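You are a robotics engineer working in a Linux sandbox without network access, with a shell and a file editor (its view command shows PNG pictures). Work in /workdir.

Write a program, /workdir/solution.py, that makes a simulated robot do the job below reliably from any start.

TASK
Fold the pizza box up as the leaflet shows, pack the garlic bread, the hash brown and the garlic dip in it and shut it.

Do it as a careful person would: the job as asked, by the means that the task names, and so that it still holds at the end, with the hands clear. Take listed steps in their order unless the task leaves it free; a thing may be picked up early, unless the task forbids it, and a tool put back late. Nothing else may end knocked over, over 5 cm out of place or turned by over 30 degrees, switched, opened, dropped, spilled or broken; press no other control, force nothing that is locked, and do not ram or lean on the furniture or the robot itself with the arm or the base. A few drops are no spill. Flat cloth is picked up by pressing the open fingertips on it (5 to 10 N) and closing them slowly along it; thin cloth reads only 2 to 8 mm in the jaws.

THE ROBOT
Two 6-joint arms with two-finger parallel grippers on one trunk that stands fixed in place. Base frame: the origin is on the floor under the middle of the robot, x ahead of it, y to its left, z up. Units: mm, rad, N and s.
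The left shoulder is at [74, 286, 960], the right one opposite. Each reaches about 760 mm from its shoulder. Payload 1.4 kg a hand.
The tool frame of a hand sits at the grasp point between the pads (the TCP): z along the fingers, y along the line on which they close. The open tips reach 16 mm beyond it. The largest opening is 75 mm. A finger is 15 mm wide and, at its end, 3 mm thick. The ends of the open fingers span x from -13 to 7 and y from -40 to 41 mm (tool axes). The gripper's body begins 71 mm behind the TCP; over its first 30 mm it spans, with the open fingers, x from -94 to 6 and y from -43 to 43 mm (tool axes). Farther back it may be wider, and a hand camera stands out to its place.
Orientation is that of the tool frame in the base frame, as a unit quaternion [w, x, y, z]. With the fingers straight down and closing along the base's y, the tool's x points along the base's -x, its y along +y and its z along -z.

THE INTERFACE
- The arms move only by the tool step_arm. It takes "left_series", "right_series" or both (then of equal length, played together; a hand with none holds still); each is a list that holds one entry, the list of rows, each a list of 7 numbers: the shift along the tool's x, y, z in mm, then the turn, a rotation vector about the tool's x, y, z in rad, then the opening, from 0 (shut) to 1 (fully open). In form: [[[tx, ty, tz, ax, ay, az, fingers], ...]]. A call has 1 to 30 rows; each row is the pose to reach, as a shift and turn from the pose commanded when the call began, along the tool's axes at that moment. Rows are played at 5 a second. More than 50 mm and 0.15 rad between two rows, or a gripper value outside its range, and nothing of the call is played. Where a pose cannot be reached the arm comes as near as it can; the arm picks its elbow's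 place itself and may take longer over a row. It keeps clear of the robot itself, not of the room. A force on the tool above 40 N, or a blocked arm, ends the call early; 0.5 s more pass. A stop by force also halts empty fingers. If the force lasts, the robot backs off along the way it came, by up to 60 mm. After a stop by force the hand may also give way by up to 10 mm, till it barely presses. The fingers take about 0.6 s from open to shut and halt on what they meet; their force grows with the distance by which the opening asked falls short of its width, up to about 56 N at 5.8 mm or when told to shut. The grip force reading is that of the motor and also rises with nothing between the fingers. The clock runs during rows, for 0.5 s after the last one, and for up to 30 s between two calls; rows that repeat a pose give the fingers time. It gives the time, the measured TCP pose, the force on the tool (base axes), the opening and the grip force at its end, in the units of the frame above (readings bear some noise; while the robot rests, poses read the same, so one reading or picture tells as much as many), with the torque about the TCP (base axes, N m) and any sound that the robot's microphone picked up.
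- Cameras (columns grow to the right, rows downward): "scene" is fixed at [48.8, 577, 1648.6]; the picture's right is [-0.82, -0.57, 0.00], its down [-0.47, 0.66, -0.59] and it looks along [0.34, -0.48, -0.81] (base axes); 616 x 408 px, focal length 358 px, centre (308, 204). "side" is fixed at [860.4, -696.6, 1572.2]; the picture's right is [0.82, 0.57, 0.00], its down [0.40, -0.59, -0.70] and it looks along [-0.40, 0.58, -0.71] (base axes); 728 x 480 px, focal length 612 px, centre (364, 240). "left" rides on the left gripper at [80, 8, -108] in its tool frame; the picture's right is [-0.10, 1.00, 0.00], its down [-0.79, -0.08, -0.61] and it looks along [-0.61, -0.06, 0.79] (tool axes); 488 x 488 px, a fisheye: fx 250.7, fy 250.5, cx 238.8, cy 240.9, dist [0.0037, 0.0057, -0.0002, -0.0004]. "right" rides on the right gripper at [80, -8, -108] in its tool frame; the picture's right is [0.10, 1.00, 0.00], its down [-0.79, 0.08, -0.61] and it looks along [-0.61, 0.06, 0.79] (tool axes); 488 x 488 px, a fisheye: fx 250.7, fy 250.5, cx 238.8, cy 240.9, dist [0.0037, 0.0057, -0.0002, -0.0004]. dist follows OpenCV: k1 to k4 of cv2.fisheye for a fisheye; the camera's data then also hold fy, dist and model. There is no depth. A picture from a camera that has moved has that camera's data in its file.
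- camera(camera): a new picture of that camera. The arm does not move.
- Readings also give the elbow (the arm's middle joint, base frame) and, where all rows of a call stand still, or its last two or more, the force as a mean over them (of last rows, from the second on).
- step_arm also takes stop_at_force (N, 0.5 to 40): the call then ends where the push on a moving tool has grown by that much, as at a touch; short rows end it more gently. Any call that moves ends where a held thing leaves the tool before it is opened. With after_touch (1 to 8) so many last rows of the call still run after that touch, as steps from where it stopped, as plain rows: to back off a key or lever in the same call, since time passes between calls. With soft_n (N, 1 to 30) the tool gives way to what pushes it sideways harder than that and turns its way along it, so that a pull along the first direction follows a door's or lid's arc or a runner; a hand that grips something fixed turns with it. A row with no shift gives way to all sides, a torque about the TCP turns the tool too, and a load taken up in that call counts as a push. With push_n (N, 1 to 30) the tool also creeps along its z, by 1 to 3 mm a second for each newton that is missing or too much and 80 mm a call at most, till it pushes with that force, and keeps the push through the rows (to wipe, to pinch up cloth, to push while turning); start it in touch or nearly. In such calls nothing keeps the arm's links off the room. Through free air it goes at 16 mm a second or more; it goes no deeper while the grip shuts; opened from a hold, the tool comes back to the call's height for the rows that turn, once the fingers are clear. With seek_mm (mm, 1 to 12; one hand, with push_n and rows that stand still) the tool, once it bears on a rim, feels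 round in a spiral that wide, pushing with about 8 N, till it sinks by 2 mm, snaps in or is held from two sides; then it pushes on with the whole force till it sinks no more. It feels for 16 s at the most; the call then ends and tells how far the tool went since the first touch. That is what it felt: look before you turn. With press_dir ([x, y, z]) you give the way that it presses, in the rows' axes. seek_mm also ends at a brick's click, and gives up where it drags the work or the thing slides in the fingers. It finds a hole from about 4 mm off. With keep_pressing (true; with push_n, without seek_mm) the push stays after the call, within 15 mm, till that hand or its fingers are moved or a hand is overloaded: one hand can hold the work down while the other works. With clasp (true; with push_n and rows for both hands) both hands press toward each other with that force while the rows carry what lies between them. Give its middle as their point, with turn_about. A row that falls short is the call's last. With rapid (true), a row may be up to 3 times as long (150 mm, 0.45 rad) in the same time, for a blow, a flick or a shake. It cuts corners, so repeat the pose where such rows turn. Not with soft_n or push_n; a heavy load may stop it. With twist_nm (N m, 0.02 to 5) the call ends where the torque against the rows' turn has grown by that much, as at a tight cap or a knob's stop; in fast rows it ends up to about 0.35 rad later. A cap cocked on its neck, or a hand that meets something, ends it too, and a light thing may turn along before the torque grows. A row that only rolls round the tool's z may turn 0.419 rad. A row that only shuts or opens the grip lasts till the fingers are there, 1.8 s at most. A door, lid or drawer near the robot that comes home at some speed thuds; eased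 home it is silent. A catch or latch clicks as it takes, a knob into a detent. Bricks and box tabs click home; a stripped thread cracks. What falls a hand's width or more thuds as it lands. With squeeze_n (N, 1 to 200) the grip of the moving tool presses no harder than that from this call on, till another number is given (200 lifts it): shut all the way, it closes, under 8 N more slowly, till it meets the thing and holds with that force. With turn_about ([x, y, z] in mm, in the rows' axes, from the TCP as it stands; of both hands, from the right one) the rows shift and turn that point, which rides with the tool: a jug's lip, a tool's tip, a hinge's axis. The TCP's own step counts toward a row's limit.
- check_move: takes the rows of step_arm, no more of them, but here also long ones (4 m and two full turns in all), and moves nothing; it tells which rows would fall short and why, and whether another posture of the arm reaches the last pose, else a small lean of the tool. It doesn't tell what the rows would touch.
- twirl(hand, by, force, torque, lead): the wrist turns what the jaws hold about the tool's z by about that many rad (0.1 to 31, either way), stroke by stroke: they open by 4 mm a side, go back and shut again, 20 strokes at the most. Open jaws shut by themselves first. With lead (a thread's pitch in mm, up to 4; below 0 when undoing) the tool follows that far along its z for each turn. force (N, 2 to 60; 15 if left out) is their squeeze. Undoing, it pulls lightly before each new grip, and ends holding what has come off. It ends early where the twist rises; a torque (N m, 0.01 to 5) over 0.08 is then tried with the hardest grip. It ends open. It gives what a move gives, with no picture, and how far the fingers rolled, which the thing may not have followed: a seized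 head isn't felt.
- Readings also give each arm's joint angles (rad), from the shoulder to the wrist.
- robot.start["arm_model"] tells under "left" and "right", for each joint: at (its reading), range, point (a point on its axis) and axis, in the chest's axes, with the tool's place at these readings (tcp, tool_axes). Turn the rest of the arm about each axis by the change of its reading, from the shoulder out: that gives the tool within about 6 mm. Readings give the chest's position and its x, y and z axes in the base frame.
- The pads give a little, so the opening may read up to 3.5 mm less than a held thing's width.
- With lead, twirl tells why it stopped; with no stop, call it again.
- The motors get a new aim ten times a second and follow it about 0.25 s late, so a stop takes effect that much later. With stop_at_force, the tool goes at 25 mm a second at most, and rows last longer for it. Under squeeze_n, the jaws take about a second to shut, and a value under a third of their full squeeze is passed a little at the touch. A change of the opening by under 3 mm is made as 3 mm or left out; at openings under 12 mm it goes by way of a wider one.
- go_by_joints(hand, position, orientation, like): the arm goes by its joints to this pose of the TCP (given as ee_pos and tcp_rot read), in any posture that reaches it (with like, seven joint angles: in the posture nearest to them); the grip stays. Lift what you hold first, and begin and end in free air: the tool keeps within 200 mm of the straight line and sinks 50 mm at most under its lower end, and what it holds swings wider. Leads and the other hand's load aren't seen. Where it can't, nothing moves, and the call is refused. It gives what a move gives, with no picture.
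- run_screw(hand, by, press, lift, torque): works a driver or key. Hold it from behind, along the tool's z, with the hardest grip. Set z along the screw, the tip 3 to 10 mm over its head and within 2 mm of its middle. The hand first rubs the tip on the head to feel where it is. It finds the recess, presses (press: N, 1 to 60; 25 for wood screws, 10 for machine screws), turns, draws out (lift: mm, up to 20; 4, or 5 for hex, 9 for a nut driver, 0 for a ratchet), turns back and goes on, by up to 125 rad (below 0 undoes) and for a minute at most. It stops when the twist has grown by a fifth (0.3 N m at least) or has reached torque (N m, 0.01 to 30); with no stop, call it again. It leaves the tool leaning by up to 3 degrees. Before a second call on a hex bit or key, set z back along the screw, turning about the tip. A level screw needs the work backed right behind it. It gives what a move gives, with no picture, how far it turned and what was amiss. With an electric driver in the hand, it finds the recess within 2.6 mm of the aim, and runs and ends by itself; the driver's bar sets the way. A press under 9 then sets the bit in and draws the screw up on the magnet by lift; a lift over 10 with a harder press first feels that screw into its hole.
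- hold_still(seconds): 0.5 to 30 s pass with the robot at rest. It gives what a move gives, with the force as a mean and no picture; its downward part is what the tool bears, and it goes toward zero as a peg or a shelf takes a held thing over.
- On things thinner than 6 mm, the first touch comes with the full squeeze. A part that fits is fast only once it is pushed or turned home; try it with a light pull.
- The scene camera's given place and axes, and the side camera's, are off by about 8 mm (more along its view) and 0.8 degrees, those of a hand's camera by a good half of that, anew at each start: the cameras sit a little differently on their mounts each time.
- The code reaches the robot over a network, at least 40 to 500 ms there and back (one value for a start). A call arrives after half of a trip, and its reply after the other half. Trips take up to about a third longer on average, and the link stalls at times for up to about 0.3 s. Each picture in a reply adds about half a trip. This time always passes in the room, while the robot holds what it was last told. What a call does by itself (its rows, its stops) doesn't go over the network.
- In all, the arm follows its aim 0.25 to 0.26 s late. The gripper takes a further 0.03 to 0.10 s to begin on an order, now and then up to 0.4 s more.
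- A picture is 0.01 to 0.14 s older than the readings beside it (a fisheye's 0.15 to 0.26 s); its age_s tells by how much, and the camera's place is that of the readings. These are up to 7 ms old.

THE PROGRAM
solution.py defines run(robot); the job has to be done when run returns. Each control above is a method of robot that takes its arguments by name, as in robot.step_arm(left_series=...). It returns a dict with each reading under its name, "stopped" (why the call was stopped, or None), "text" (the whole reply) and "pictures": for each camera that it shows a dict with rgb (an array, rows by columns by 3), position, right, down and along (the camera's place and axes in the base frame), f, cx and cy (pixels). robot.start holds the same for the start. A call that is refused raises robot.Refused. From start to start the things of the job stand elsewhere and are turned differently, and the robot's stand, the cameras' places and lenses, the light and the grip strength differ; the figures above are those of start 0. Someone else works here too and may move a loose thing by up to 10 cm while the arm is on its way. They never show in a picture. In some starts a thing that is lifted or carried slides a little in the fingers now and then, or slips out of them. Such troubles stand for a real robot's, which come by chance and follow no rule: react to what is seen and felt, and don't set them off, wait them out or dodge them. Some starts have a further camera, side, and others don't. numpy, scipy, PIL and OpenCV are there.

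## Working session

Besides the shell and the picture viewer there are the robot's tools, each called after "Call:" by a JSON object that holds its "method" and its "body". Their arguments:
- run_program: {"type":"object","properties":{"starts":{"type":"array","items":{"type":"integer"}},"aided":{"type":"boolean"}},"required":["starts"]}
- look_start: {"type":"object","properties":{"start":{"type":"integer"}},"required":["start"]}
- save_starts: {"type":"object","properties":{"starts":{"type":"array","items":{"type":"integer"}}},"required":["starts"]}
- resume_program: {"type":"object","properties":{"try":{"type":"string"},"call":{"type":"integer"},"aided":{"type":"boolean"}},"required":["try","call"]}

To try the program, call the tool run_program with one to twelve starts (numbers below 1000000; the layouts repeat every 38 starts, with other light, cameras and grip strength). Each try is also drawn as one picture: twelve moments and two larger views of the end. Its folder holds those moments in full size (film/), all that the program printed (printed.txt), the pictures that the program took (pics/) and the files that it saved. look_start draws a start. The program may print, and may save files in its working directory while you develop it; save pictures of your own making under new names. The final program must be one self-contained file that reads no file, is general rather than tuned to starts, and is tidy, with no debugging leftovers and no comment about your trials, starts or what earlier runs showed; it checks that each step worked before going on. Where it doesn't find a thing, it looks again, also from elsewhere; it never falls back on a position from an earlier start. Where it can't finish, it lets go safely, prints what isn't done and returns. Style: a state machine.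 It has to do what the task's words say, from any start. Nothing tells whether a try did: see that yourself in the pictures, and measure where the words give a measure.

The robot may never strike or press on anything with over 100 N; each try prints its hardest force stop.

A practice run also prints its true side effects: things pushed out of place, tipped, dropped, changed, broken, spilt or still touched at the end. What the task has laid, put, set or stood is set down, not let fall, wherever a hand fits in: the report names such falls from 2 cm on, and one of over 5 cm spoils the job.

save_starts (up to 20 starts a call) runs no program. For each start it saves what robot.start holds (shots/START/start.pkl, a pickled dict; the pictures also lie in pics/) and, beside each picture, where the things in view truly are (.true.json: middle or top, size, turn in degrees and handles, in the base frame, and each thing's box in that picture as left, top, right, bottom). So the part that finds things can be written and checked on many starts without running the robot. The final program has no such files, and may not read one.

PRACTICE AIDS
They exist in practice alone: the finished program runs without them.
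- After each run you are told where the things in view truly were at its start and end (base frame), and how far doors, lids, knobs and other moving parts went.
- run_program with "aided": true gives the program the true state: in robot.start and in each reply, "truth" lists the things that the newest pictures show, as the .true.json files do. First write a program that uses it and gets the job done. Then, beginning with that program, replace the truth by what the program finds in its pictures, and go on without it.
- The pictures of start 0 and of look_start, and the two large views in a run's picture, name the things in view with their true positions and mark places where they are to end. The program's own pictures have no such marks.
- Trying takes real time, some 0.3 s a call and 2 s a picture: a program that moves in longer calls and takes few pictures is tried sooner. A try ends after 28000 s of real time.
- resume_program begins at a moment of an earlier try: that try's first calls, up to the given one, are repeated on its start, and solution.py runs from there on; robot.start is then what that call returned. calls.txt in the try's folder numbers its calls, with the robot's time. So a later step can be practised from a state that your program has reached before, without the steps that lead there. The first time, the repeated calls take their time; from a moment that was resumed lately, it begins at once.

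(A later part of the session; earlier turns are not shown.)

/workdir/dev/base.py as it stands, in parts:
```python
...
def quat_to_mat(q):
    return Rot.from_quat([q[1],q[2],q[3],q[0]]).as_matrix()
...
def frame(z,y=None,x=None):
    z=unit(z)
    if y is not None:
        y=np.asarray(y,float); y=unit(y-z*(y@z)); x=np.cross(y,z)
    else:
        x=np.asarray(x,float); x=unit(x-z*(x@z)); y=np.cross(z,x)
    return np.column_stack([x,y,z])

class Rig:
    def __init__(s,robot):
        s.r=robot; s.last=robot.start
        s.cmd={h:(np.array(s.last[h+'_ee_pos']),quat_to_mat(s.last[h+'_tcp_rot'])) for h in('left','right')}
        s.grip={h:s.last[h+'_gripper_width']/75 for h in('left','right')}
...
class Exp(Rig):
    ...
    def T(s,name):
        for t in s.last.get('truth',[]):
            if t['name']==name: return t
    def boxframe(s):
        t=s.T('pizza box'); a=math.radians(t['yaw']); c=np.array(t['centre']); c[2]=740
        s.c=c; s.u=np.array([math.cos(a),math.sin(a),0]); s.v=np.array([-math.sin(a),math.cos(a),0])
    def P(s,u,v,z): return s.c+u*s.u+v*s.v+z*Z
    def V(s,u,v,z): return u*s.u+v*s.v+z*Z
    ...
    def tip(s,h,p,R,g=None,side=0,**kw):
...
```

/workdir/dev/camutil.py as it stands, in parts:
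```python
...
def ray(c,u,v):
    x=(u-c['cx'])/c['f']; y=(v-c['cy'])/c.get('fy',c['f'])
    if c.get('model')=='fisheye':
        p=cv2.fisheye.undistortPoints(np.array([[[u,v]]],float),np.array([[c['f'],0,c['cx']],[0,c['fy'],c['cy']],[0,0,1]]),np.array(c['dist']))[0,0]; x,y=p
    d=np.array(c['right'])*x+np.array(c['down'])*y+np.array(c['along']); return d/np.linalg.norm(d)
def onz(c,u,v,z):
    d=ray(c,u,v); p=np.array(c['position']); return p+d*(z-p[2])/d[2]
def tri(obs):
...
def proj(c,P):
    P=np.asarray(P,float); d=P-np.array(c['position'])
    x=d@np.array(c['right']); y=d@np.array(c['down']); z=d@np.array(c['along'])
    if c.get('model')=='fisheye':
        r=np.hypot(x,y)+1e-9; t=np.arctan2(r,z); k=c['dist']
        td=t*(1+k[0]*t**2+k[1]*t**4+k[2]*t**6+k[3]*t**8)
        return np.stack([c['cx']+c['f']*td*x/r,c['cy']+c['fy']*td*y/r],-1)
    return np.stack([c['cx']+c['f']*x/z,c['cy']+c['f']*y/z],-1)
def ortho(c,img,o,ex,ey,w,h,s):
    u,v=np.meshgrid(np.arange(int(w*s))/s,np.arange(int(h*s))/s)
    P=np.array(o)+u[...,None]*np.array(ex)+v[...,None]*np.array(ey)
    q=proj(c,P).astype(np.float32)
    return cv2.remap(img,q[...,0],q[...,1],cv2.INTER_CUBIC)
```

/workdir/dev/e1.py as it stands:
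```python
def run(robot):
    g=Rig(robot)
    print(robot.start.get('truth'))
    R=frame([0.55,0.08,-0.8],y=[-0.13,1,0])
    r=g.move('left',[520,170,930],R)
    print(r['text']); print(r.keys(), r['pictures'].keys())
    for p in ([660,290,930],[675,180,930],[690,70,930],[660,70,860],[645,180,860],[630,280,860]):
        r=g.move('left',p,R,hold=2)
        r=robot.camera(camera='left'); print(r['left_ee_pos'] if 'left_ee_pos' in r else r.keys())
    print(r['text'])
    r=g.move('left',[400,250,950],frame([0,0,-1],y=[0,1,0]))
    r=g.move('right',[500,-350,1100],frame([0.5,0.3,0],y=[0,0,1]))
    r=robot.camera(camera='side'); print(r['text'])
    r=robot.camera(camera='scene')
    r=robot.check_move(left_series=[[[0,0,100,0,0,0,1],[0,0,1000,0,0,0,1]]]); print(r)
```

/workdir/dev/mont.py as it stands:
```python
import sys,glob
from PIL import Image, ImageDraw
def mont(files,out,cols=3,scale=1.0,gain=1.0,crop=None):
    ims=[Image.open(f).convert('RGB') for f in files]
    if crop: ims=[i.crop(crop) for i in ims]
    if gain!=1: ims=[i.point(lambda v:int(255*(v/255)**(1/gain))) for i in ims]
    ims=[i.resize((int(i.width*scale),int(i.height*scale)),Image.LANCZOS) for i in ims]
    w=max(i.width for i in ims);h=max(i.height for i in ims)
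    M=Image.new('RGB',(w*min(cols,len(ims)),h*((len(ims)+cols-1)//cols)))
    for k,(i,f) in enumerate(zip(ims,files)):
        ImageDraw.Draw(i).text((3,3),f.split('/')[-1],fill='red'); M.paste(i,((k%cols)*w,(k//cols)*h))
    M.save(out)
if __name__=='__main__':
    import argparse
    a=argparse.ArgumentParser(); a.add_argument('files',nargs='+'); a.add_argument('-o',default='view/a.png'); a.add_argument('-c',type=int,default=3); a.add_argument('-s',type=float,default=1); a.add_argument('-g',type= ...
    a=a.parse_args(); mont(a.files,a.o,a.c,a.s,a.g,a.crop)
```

View /workdir/view/a.png

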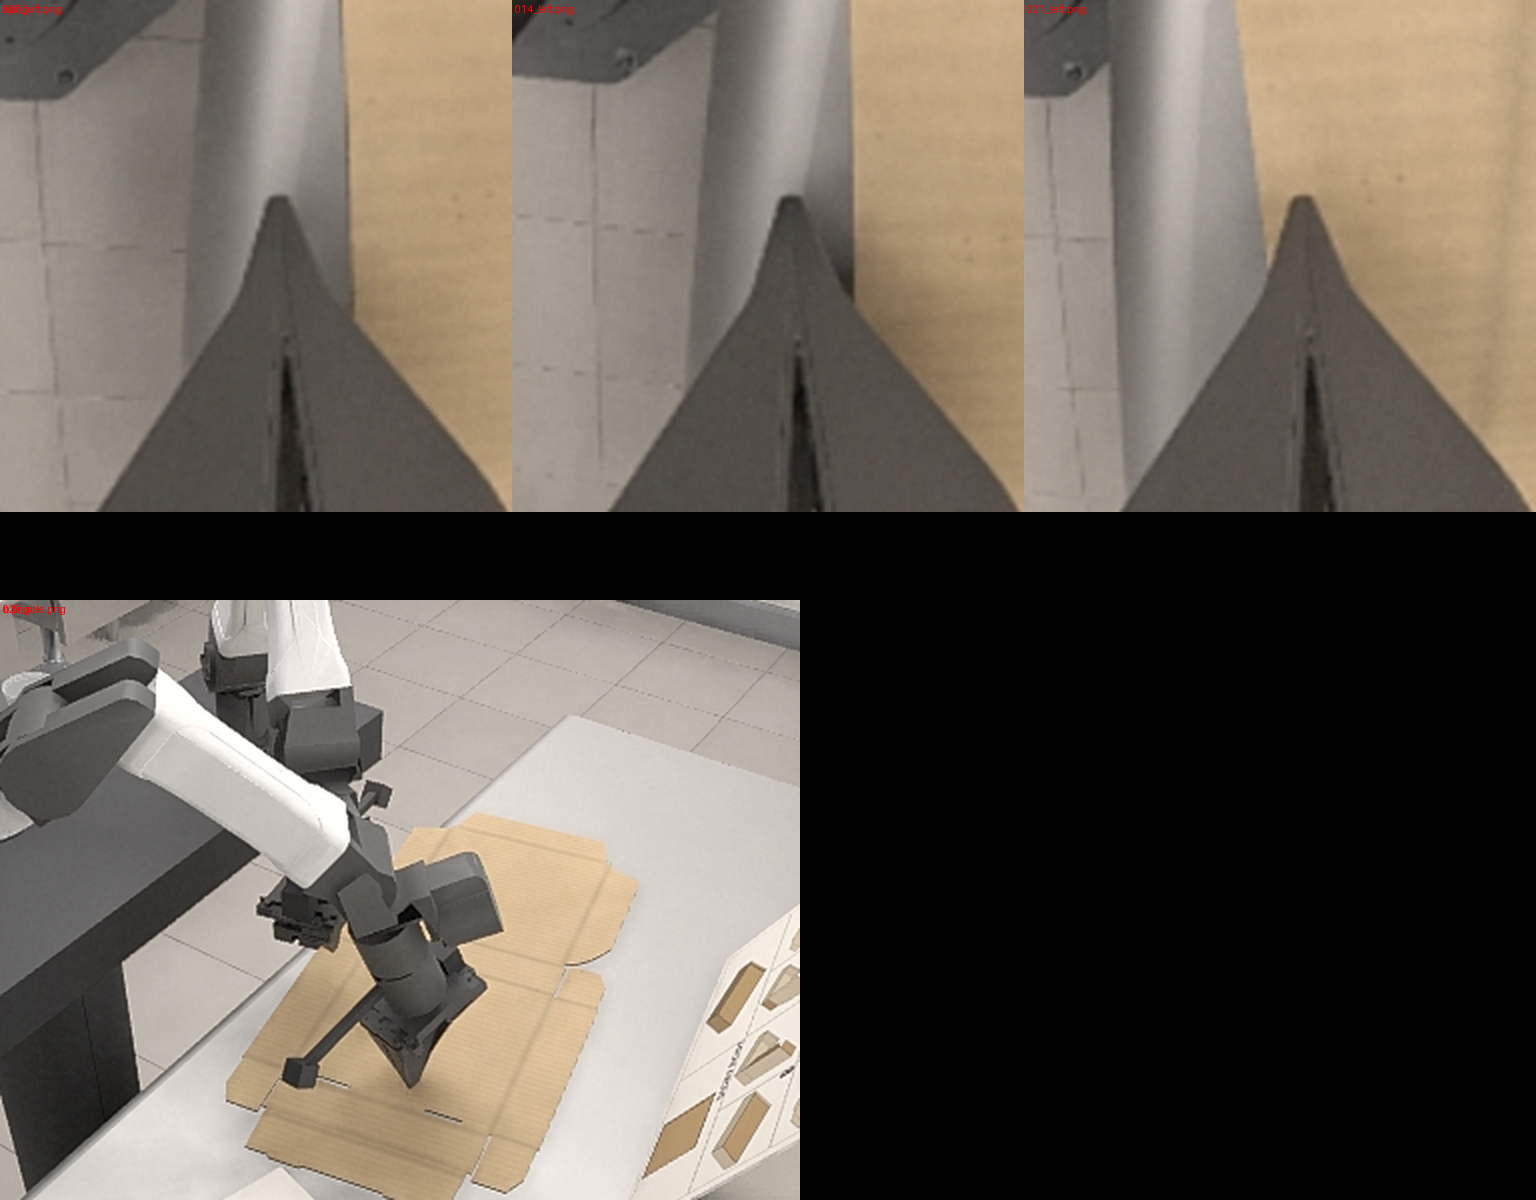

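```bash
cd /workdir; cat > dev/e6.py <<'E'
def run(robot):
    g=Exp(robot); g.boxframe()
    h='left'
    for u,v,z in ((30,-100,150),(-40,-130,60),(130,-130,60),(30,100,150),(-40,130,60),(130,130,60),(30,300,150),(-40,340,60),(130,340,60),(50,-150,40)):
        R=frame(g.V(0.3,-0.1,-0.9),x=g.V(-1,0.2,0))
        g.tip(h,g.P(u+30,v,z),R,g=0,hold=2)
        robot.camera(camera='left')
E
cat dev/base.py dev/e6.py > solution.py
```

```text
(no output)
```

Call:
{"method": "run_program", "body": {"starts": [2], "aided": true}}

```text
start 2: the program ran to its end; ended at 28 s after 20 calls; force stops 0; side effects: none; picture: runs/009_start2/film.png
truly, at the start (base frame, mm): pizza box middle [373.0, 127.0, 741.0], turned -5.0 degrees; garlic bread middle [394.0, -213.0, 760.0], turned -11.0 degrees; pizza box inside top [373.0, 129.0, 743.0], turned -5.0 degrees; hash brown middle [361.0, -298.0, 759.0], turned -21.0 degrees; garlic dip middle [359.0, -383.0, 764.0], turned -3.0 degrees; order board middle [372.0, -296.0, 745.0], turned -15.0 degrees; pizza box left front ear middle [237.0, 6.0, 741.0], turned to -0.0 degrees (shut 90.0, open 0.0); pizza box front wall middle [362.0, -3.0, 741.0], turned to -0.0 degrees (shut 90.0, open 0.0); pizza box left side middle [248.0, 138.0, 741.0], turned to 0.0 degrees (shut 90.0, open 0.0); pizza box wall top middle [360.0, -31.0, 741.0], turned to 0.0 degrees (shut 90.0, open 0.0); pizza box inner wall middle [357.0, -57.0, 741.0], turned to 0.0 degrees (shut 90.0, open 0.0); pizza box right front ear middle [487.0, -16.0, 741.0], turned to -0.0 degrees (shut 90.0, open 0.0); pizza box left back ear middle [259.0, 267.0, 741.0], turned to 0.0 degrees (shut 90.0, open 0.0); pizza box right side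 middle [498.0, 116.0, 741.0], turned to 0.0 degrees (shut 90.0, open 0.0); pizza box back wall middle [384.0, 257.0, 741.0], turned to -0.0 degrees (shut 90.0, open 0.0); pizza box right back ear middle [509.0, 246.0, 741.0], turned to 0.0 degrees (shut 90.0, open 0.0)
truly, at the end (base frame, mm): pizza box middle [373.0, 127.0, 741.0], turned -5.0 degrees; garlic bread middle [394.0, -213.0, 760.0], turned -11.0 degrees; pizza box inside top [373.0, 129.0, 743.0], turned -5.0 degrees; hash brown middle [361.0, -298.0, 759.0], turned -21.0 degrees; garlic dip middle [359.0, -383.0, 764.0], turned -3.0 degrees; pizza box right front ear middle [487.0, -16.0, 741.0], turned to -0.0 degrees (shut 90.0, open 0.0); pizza box front wall middle [362.0, -3.0, 741.0], turned to -0.0 degrees (shut 90.0, open 0.0); pizza box wall top middle [360.0, -31.0, 741.0], turned to 0.0 degrees (shut 90.0, open 0.0); pizza box inner wall middle [357.0, -57.0, 741.0], turned to 0.0 degrees (shut 90.0, open 0.0); pizza box right side middle [498.0, 116.0, 741.0], turned to 0.0 degrees (shut 90.0, open 0.0); pizza box left front ear middle [237.0, 6.0, 741.0], turned to -0.0 degrees (shut 90.0, open 0.0); order board middle [372.0, -296.0, 745.0], turned -15.0 degrees; pizza box left side middle [248.0, 138.0, 741.0], turned to 0.0 degrees (shut 90.0, open 0.0); pizza box leaflet middle [699.0, -19.0, 873.0], turned -104.0 degrees; pizza box right back ear middle [509.0, 246.0, 741.0], turned to 0.0 degrees (shut 90.0, open 0.0); pizza box back wall middle [384.0, 257.0, 741.0], turned to -0.0 degrees (shut 90.0, open 0.0)
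truly, parts that move: pizza box left front ear turns from 90 (shut) to 0 (open) degrees: -0 at the start, -0 to -0 on the way, -0 at the end; pizza box front wall turns from 90 (shut) to 0 (open) degrees: -0 at the start, -0 to -0 on the way, -0 at the end; pizza box left side turns from 90 (shut) to 0 (open) degrees: 0 at the start, 0 to 0 on the way, 0 at the end; pizza box wall top turns from 90 (shut) to 0 (open) degrees: 0 at the start, 0 to 0 on the way, 0 at the end; pizza box inner wall turns from 90 (shut) to 0 (open) degrees: 0 at the start, 0 to 0 on the way, 0 at the end; pizza box right front ear turns from 90 (shut) to 0 (open) degrees: -0 at the start, -0 to -0 on the way, -0 at the end; pizza box left back ear turns from 90 (shut) to 0 (open) degrees: 0 at the start, 0 to 0 on the way, 0 at the end; pizza box right side turns from 90 (shut) to 0 (open) degrees: 0 at the start, 0 to 0 on the way, 0 at the end
```

```bash
cd /workdir; cat > dev/survey.py <<'E'
import sys,glob; sys.path.insert(0,'dev')
from camutil import *
from base import *
from scipy.optimize import least_squares
from scipy.ndimage import map_coordinates, gaussian_filter
a=math.radians(-5); U=np.array([math.cos(a),math.sin(a),0]); V=np.array([-U[1],U[0],0]); C=np.array([373,127,743.])
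def inbox(c):
    M=np.array([U,V,[0,0,1]]); d=dict(c); d['position']=M@(np.array(c['position'])-C)
    for k in('right','down','along'): d[k]=M@np.array(c[k])
    return d
def moved(c,x):
    d=dict(c); R=Rot.from_rotvec(x[3:]/200).as_matrix(); d['position']=c['position']+x[:3]
    for k in('right','down','along'): d[k]=R@c[k]
    return d
creases=[((s*101.5,-95),(s*101.5,95)) for s in(1,-1)]+[((-90,v),(90,v)) for v in (106.9,154.7,358.2)]+[((-20,-106.5),(20,-106.5)),((-90,-157.9),(90,-157.9))]+[((s*97.2,170),(s*97.2,345)) for s in(1,-1)]+[((s*106,t*103.2),(s*145,t*103.2)) for s in(1,-1) for t in (1,-1)]
edges=[((s*149.7,-100),(s*149.7,100)) for s in(1,-1)]
def fit(c,im):
    G=gaussian_filter(im[...,1].astype(float),0.7); S=gaussian_filter((im[...,2].astype(float)-im[...,0])/(im.sum(2)+30.),0.7)
    for rng in (12,6,3,2):
        P=[];N=[];Q=[]
        for L,kind in [(l,'c') for l in creases]+[(l,'e') for l in edges]:
            A,B=np.array(L,float); n=int(np.linalg.norm(B-A)/12)+1; t=(B-A)/np.linalg.norm(B-A); nn=np.array([-t[1],t[0]])
            for k in range(n):
                p=A+(B-A)*(k+.5)/n; off=np.arange(-rng-4,rng+4.01,0.25)
                pts=p+off[:,None,None]*nn+np.linspace(-5,5,7)[None,:,None]*t
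                q=proj(c,np.concatenate([pts,np.zeros(pts.shape[:2]+(1,))],-1))
                if q.min()<2 or q.max()>485 or np.hypot(*(q.reshape(-1,2)-[240,240]).T).max()>265: continue
                g=map_coordinates(G,[q[...,1],q[...,0]],order=1).mean(1); s=map_coordinates(S,[q[...,1],q[...,0]],order=1).mean(1)
                if kind=='c':
                    if s.min()<0.07: continue
                    sc=(g[:-32]+g[32:])/2-g[16:-16]; sc=np.convolve(sc,np.ones(5)/5,'same'); th=2
                else:
                    sc=np.abs(s[12:-20]-s[20:-12]); th=0.04
                    if g.min()<60: continue
                j=sc.argmax()
                if sc[j]<th: continue
                P.append([*p,0]);N.append([*nn,0]);Q.append(proj(c,[*(p+nn*off[16+j]),0]))
        P,N=np.array(P),np.array(N); D=np.array([ray(c,*q) for q in Q]); Rc=np.array([c[k] for k in('right','down','along')]); Dc=D@Rc.T
        def res(x):
            d=moved(c,x); W=Dc@np.array([d[k] for k in('right','down','along')]); X=d['position']-W*(d['position'][2]/W[:,2])[:,None]
            return np.r_[((X-P)*N).sum(1),x*0.05]
        r=least_squares(res,np.zeros(6),loss='soft_l1',f_scale=0.5); c=moved(c,r.x)
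    return c,np.median(np.abs(r.fun)),len(P)
if __name__=='__main__':
    s=3.0; acc=np.zeros((int(640*s),int(340*s),3)); W=np.zeros(acc.shape[:2])
    for f in sorted(glob.glob('runs/009_start2/pics/*left.png'))[1:]:
        c0=inbox(json.load(open(f[:-3]+'json'))); im=cv2.imread(f); c,e,n=fit(c0,im)
        Ra=np.array([c0[k] for k in('right','down','along')]);Rb=np.array([c[k] for k in('right','down','along')])
        print(f[-12:],c0['position'],c['position']-c0['position'],np.degrees(Rot.from_matrix(Rb.T@Ra).as_rotvec()),round(e,2),n)
        I=ortho(c,im,[-170,-230,0],[1,0,0],[0,1,0],340,640,s).astype(float)
        m=np.zeros((488,488),np.float32); cv2.circle(m,(240,240),255,1,-1); cv2.fillPoly(m,[np.array([[245,200],[150,340],[80,350],[0,488],[488,488],[380,330]])],0); m[:3]=0;m[:,:3]=0;m[:,-3:]=0
        w=ortho(c,cv2.GaussianBlur(m,(0,0),2),[-170,-230,0],[1,0,0],[0,1,0],340,640,s).clip(0)**8
        u,v=np.meshgrid(np.arange(acc.shape[1])/s-170,np.arange(acc.shape[0])/s-230)
        w=w*(100/np.sqrt((u-c['position'][0])**2+(v-c['position'][1])**2+c['position'][2]**2))**12
        acc+=I*w[...,None];W+=w
    I=(acc/(W[...,None]+1e-20)).clip(0,255).astype(np.uint8); cv2.imwrite('view/mosaic.png',I)
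    for t in range(-170,171,10): cv2.line(I,(int((t+170)*s),0),(int((t+170)*s),I.shape[0]),(255,0,0) if t%50==0 else (0,0,0),1) if t%50==0 else None
    for t in range(-200,401,50): cv2.line(I,(0,int((t+230)*s)),(I.shape[1],int((t+230)*s)),(255,0,0),1); cv2.putText(I,str(t),(2,int((t+230)*s)-3),0,.5,(0,0,255))
    cv2.imwrite('view/a.png',np.hstack([I[:960],I[960:]]))
E
python3 dev/survey.py
```

```text
002_left.png [-49.2 -66.4 236.3] [-0.9 20.7 21.6] [-3.4  4.2 -2.9] 0.55 56
004_left.png [-120.7  -96.8  147.2] [-10.9 -10.6 -25.7] [ 1.6 -4.8 -0.1] 0.52 40
007_left.png [ 49.7 -98.3 148.8] [-14.4 -17.  -18.2] [ 2.  -4.   1.3] 0.05 28
009_left.png [-50.7 132.4 236.8] [-7.6  4.1  5.5] [0.5 2.  1.6] 0.25 85
012_left.png [-122.6  160.1  146.6] [0.  1.8 7.2] [0.3 3.3 1.6] 0.24 97
014_left.png [ 48.8 161.3 146.2] [0.7 1.5 9.3] [0.3 3.9 1.4] 0.21 56
017_left.png [-51.6 331.8 234.3] [-0.7 -1.   8.4] [-1.6  3.1  1.8] 0.18 84
019_left.png [-122.1  371.8  147.3] [ 2.7 -2.7  6.7] [-2.4  2.8  1.6] 0.18 93
022_left.png [ 49.3 372.9 146.5] [  7.7  -5.5 -21.2] [-1.4  2.4  1.5] 0.07 16
024_left.png [ -32.1 -116.4  125.8] [  3.9   9.8 -27. ] [-1.8 -4.3 -5.4] 0.33 32
```

View /workdir/view/a.png

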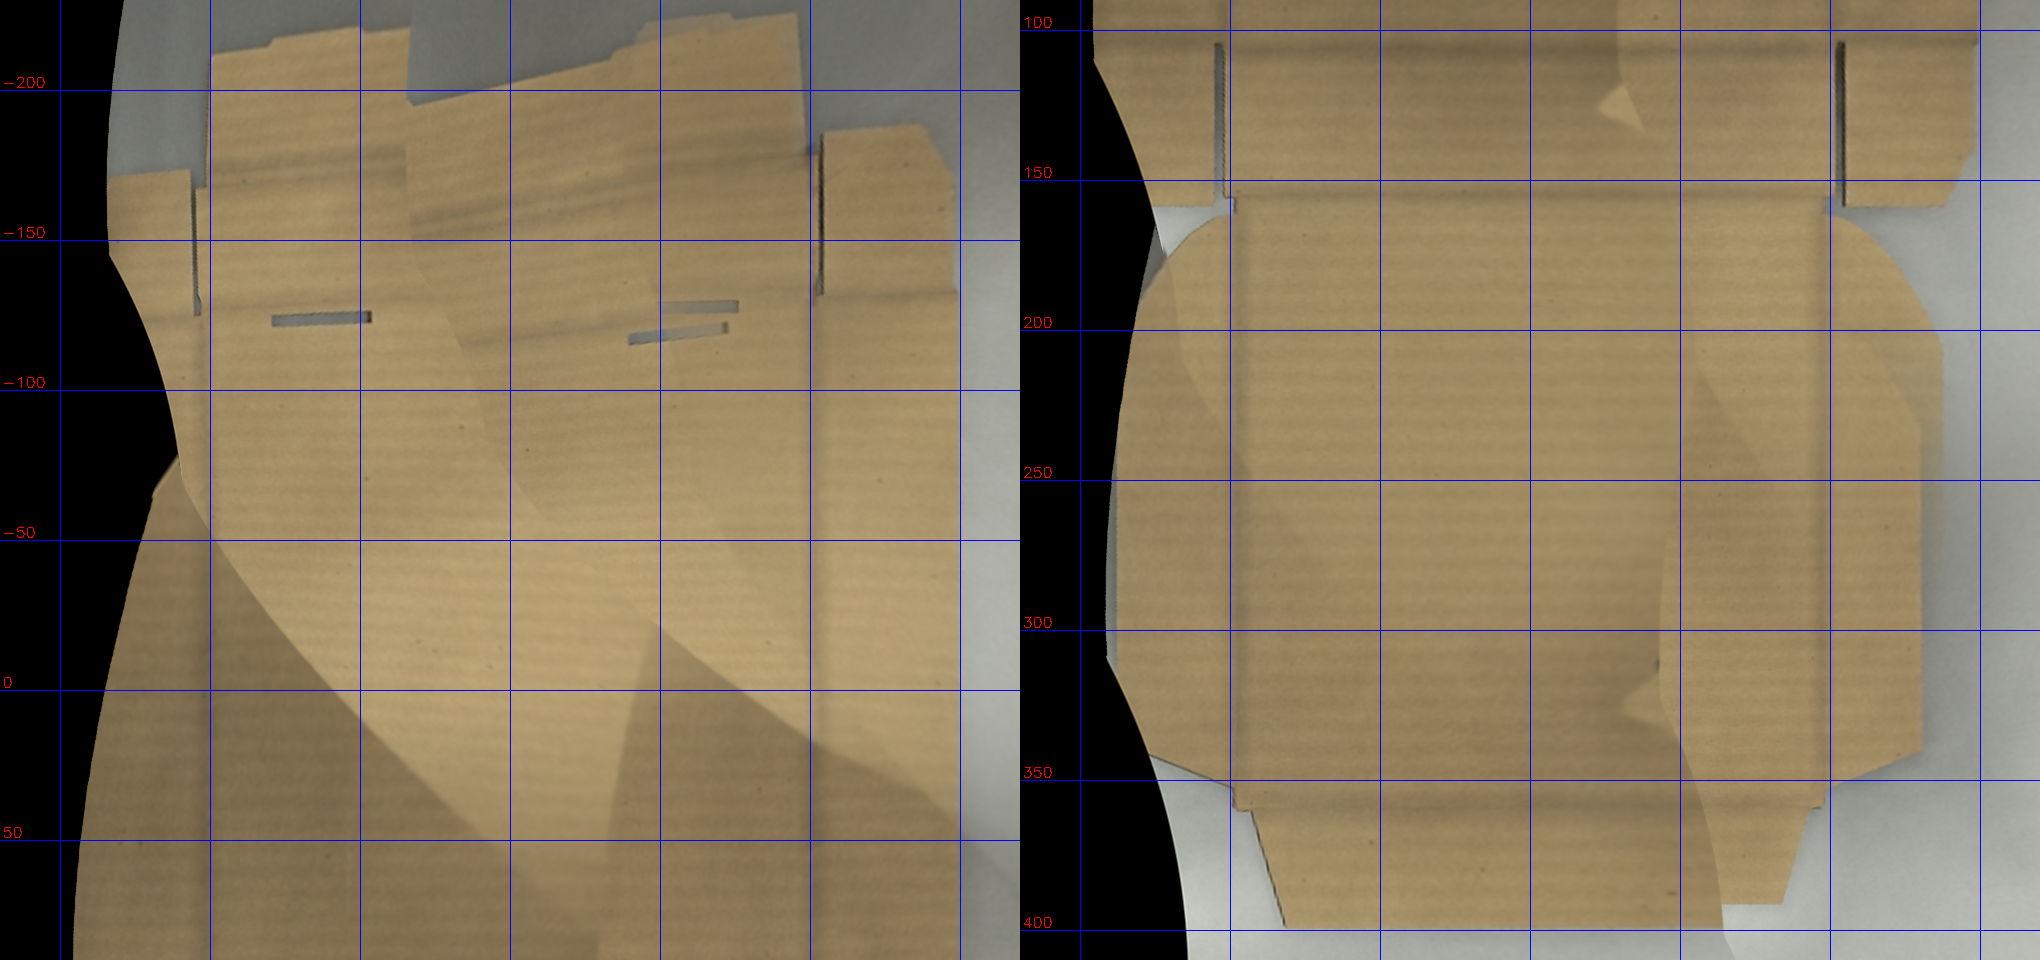

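```bash
cd /workdir
python3 - <<'E'
import sys,glob; sys.path.insert(0,'dev')
from camutil import *
from base import *
def intool(c,p,q):
    R=quat_to_mat(q); d=dict(c); d['position']=R.T@(np.array(c['position'])-p)
    for k in('right','down','along'): d[k]=R.T@np.array(c[k])
    return d
out=[]
for h in('left','right'):
    L=[]
    for s in range(38):
        d=pickle.load(open(f'shots/{s}/start.pkl','rb')); c=d['pictures'][h]
        ct=intool(c,np.array(d[h+'_ee_pos']),d[h+'_tcp_rot'])
        if s<4: print(h,ct['position'],(ct['along']*100),ct['right']*100,c['f'],c['cx'],c['cy'],c['rgb'].shape,c['dist'])
        I=ortho(ct,c['rgb'],[6,-90,30],[0,1,0],[0,0,-1],180,110,5.5).astype(float); L.append(I)
    out.append(np.median(L,0))
I=np.vstack(out); I=(255*(I/255)**0.55).astype(np.uint8)[...,::-1].copy()
for k in range(2):
  for y in range(-80,81,10): cv2.line(I,(int((y+90)*5.5),k*605),(int((y+90)*5.5),k*605+12),(0,0,255)); cv2.putText(I,str(y),(int((y+90)*5.5)-8,k*605+24),0,.4,(0,0,255))
  for z in range(-70,21,10): cv2.line(I,(0,k*605+int((30-z)*5.5)),(990,k*605+int((30-z)*5.5)),(0,0,255)); cv2.putText(I,str(z),(2,k*605+int((30-z)*5.5)),0,.4,(0,0,255))
cv2.imwrite('view/a.png',I)
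E
```

```text
left [  80.1    6.9 -106.6] [-60.8  -6.   79.2] [-9.6 99.5  0.1] 250.7 238.8 240.9 (488, 488, 3) [ 0.  0. -0. -0.]
left [  80.4    8.2 -106.6] [-60.9  -6.   79.1] [-9.7 99.5  0. ] 250.7 238.8 240.9 (488, 488, 3) [ 0.  0. -0. -0.]
left [  80.6    6.7 -106.3] [-60.9  -5.9  79.1] [-9.7 99.5 -0. ] 250.7 238.8 240.9 (488, 488, 3) [ 0.  0. -0. -0.]
left [  80.7    7.3 -106.7] [-60.9  -5.9  79.1] [-9.9 99.5 -0.1] 250.7 238.8 240.9 (488, 488, 3) [ 0.  0. -0. -0.]
right [  80.8   -7.6 -107.5] [-60.7   5.9  79.2] [ 9.9 99.5  0.2] 250.7 238.8 240.9 (488, 488, 3) [ 0.  0. -0. -0.]
right [  79.4   -7.2 -107.5] [-60.9   6.   79.1] [ 9.7 99.5 -0.1] 250.7 238.8 240.9 (488, 488, 3) [ 0.  0. -0. -0.]
right [  80.6   -6.7 -107.4] [-60.9   5.8  79.1] [ 9.7 99.5  0.1] 250.7 238.8 240.9 (488, 488, 3) [ 0.  0. -0. -0.]
right [  80.3   -7.2 -107.7] [-60.8   5.9  79.2] [ 9.6 99.5  0. ] 250.7 238.8 240.9 (488, 488, 3) [ 0.  0. -0. -0.]
```

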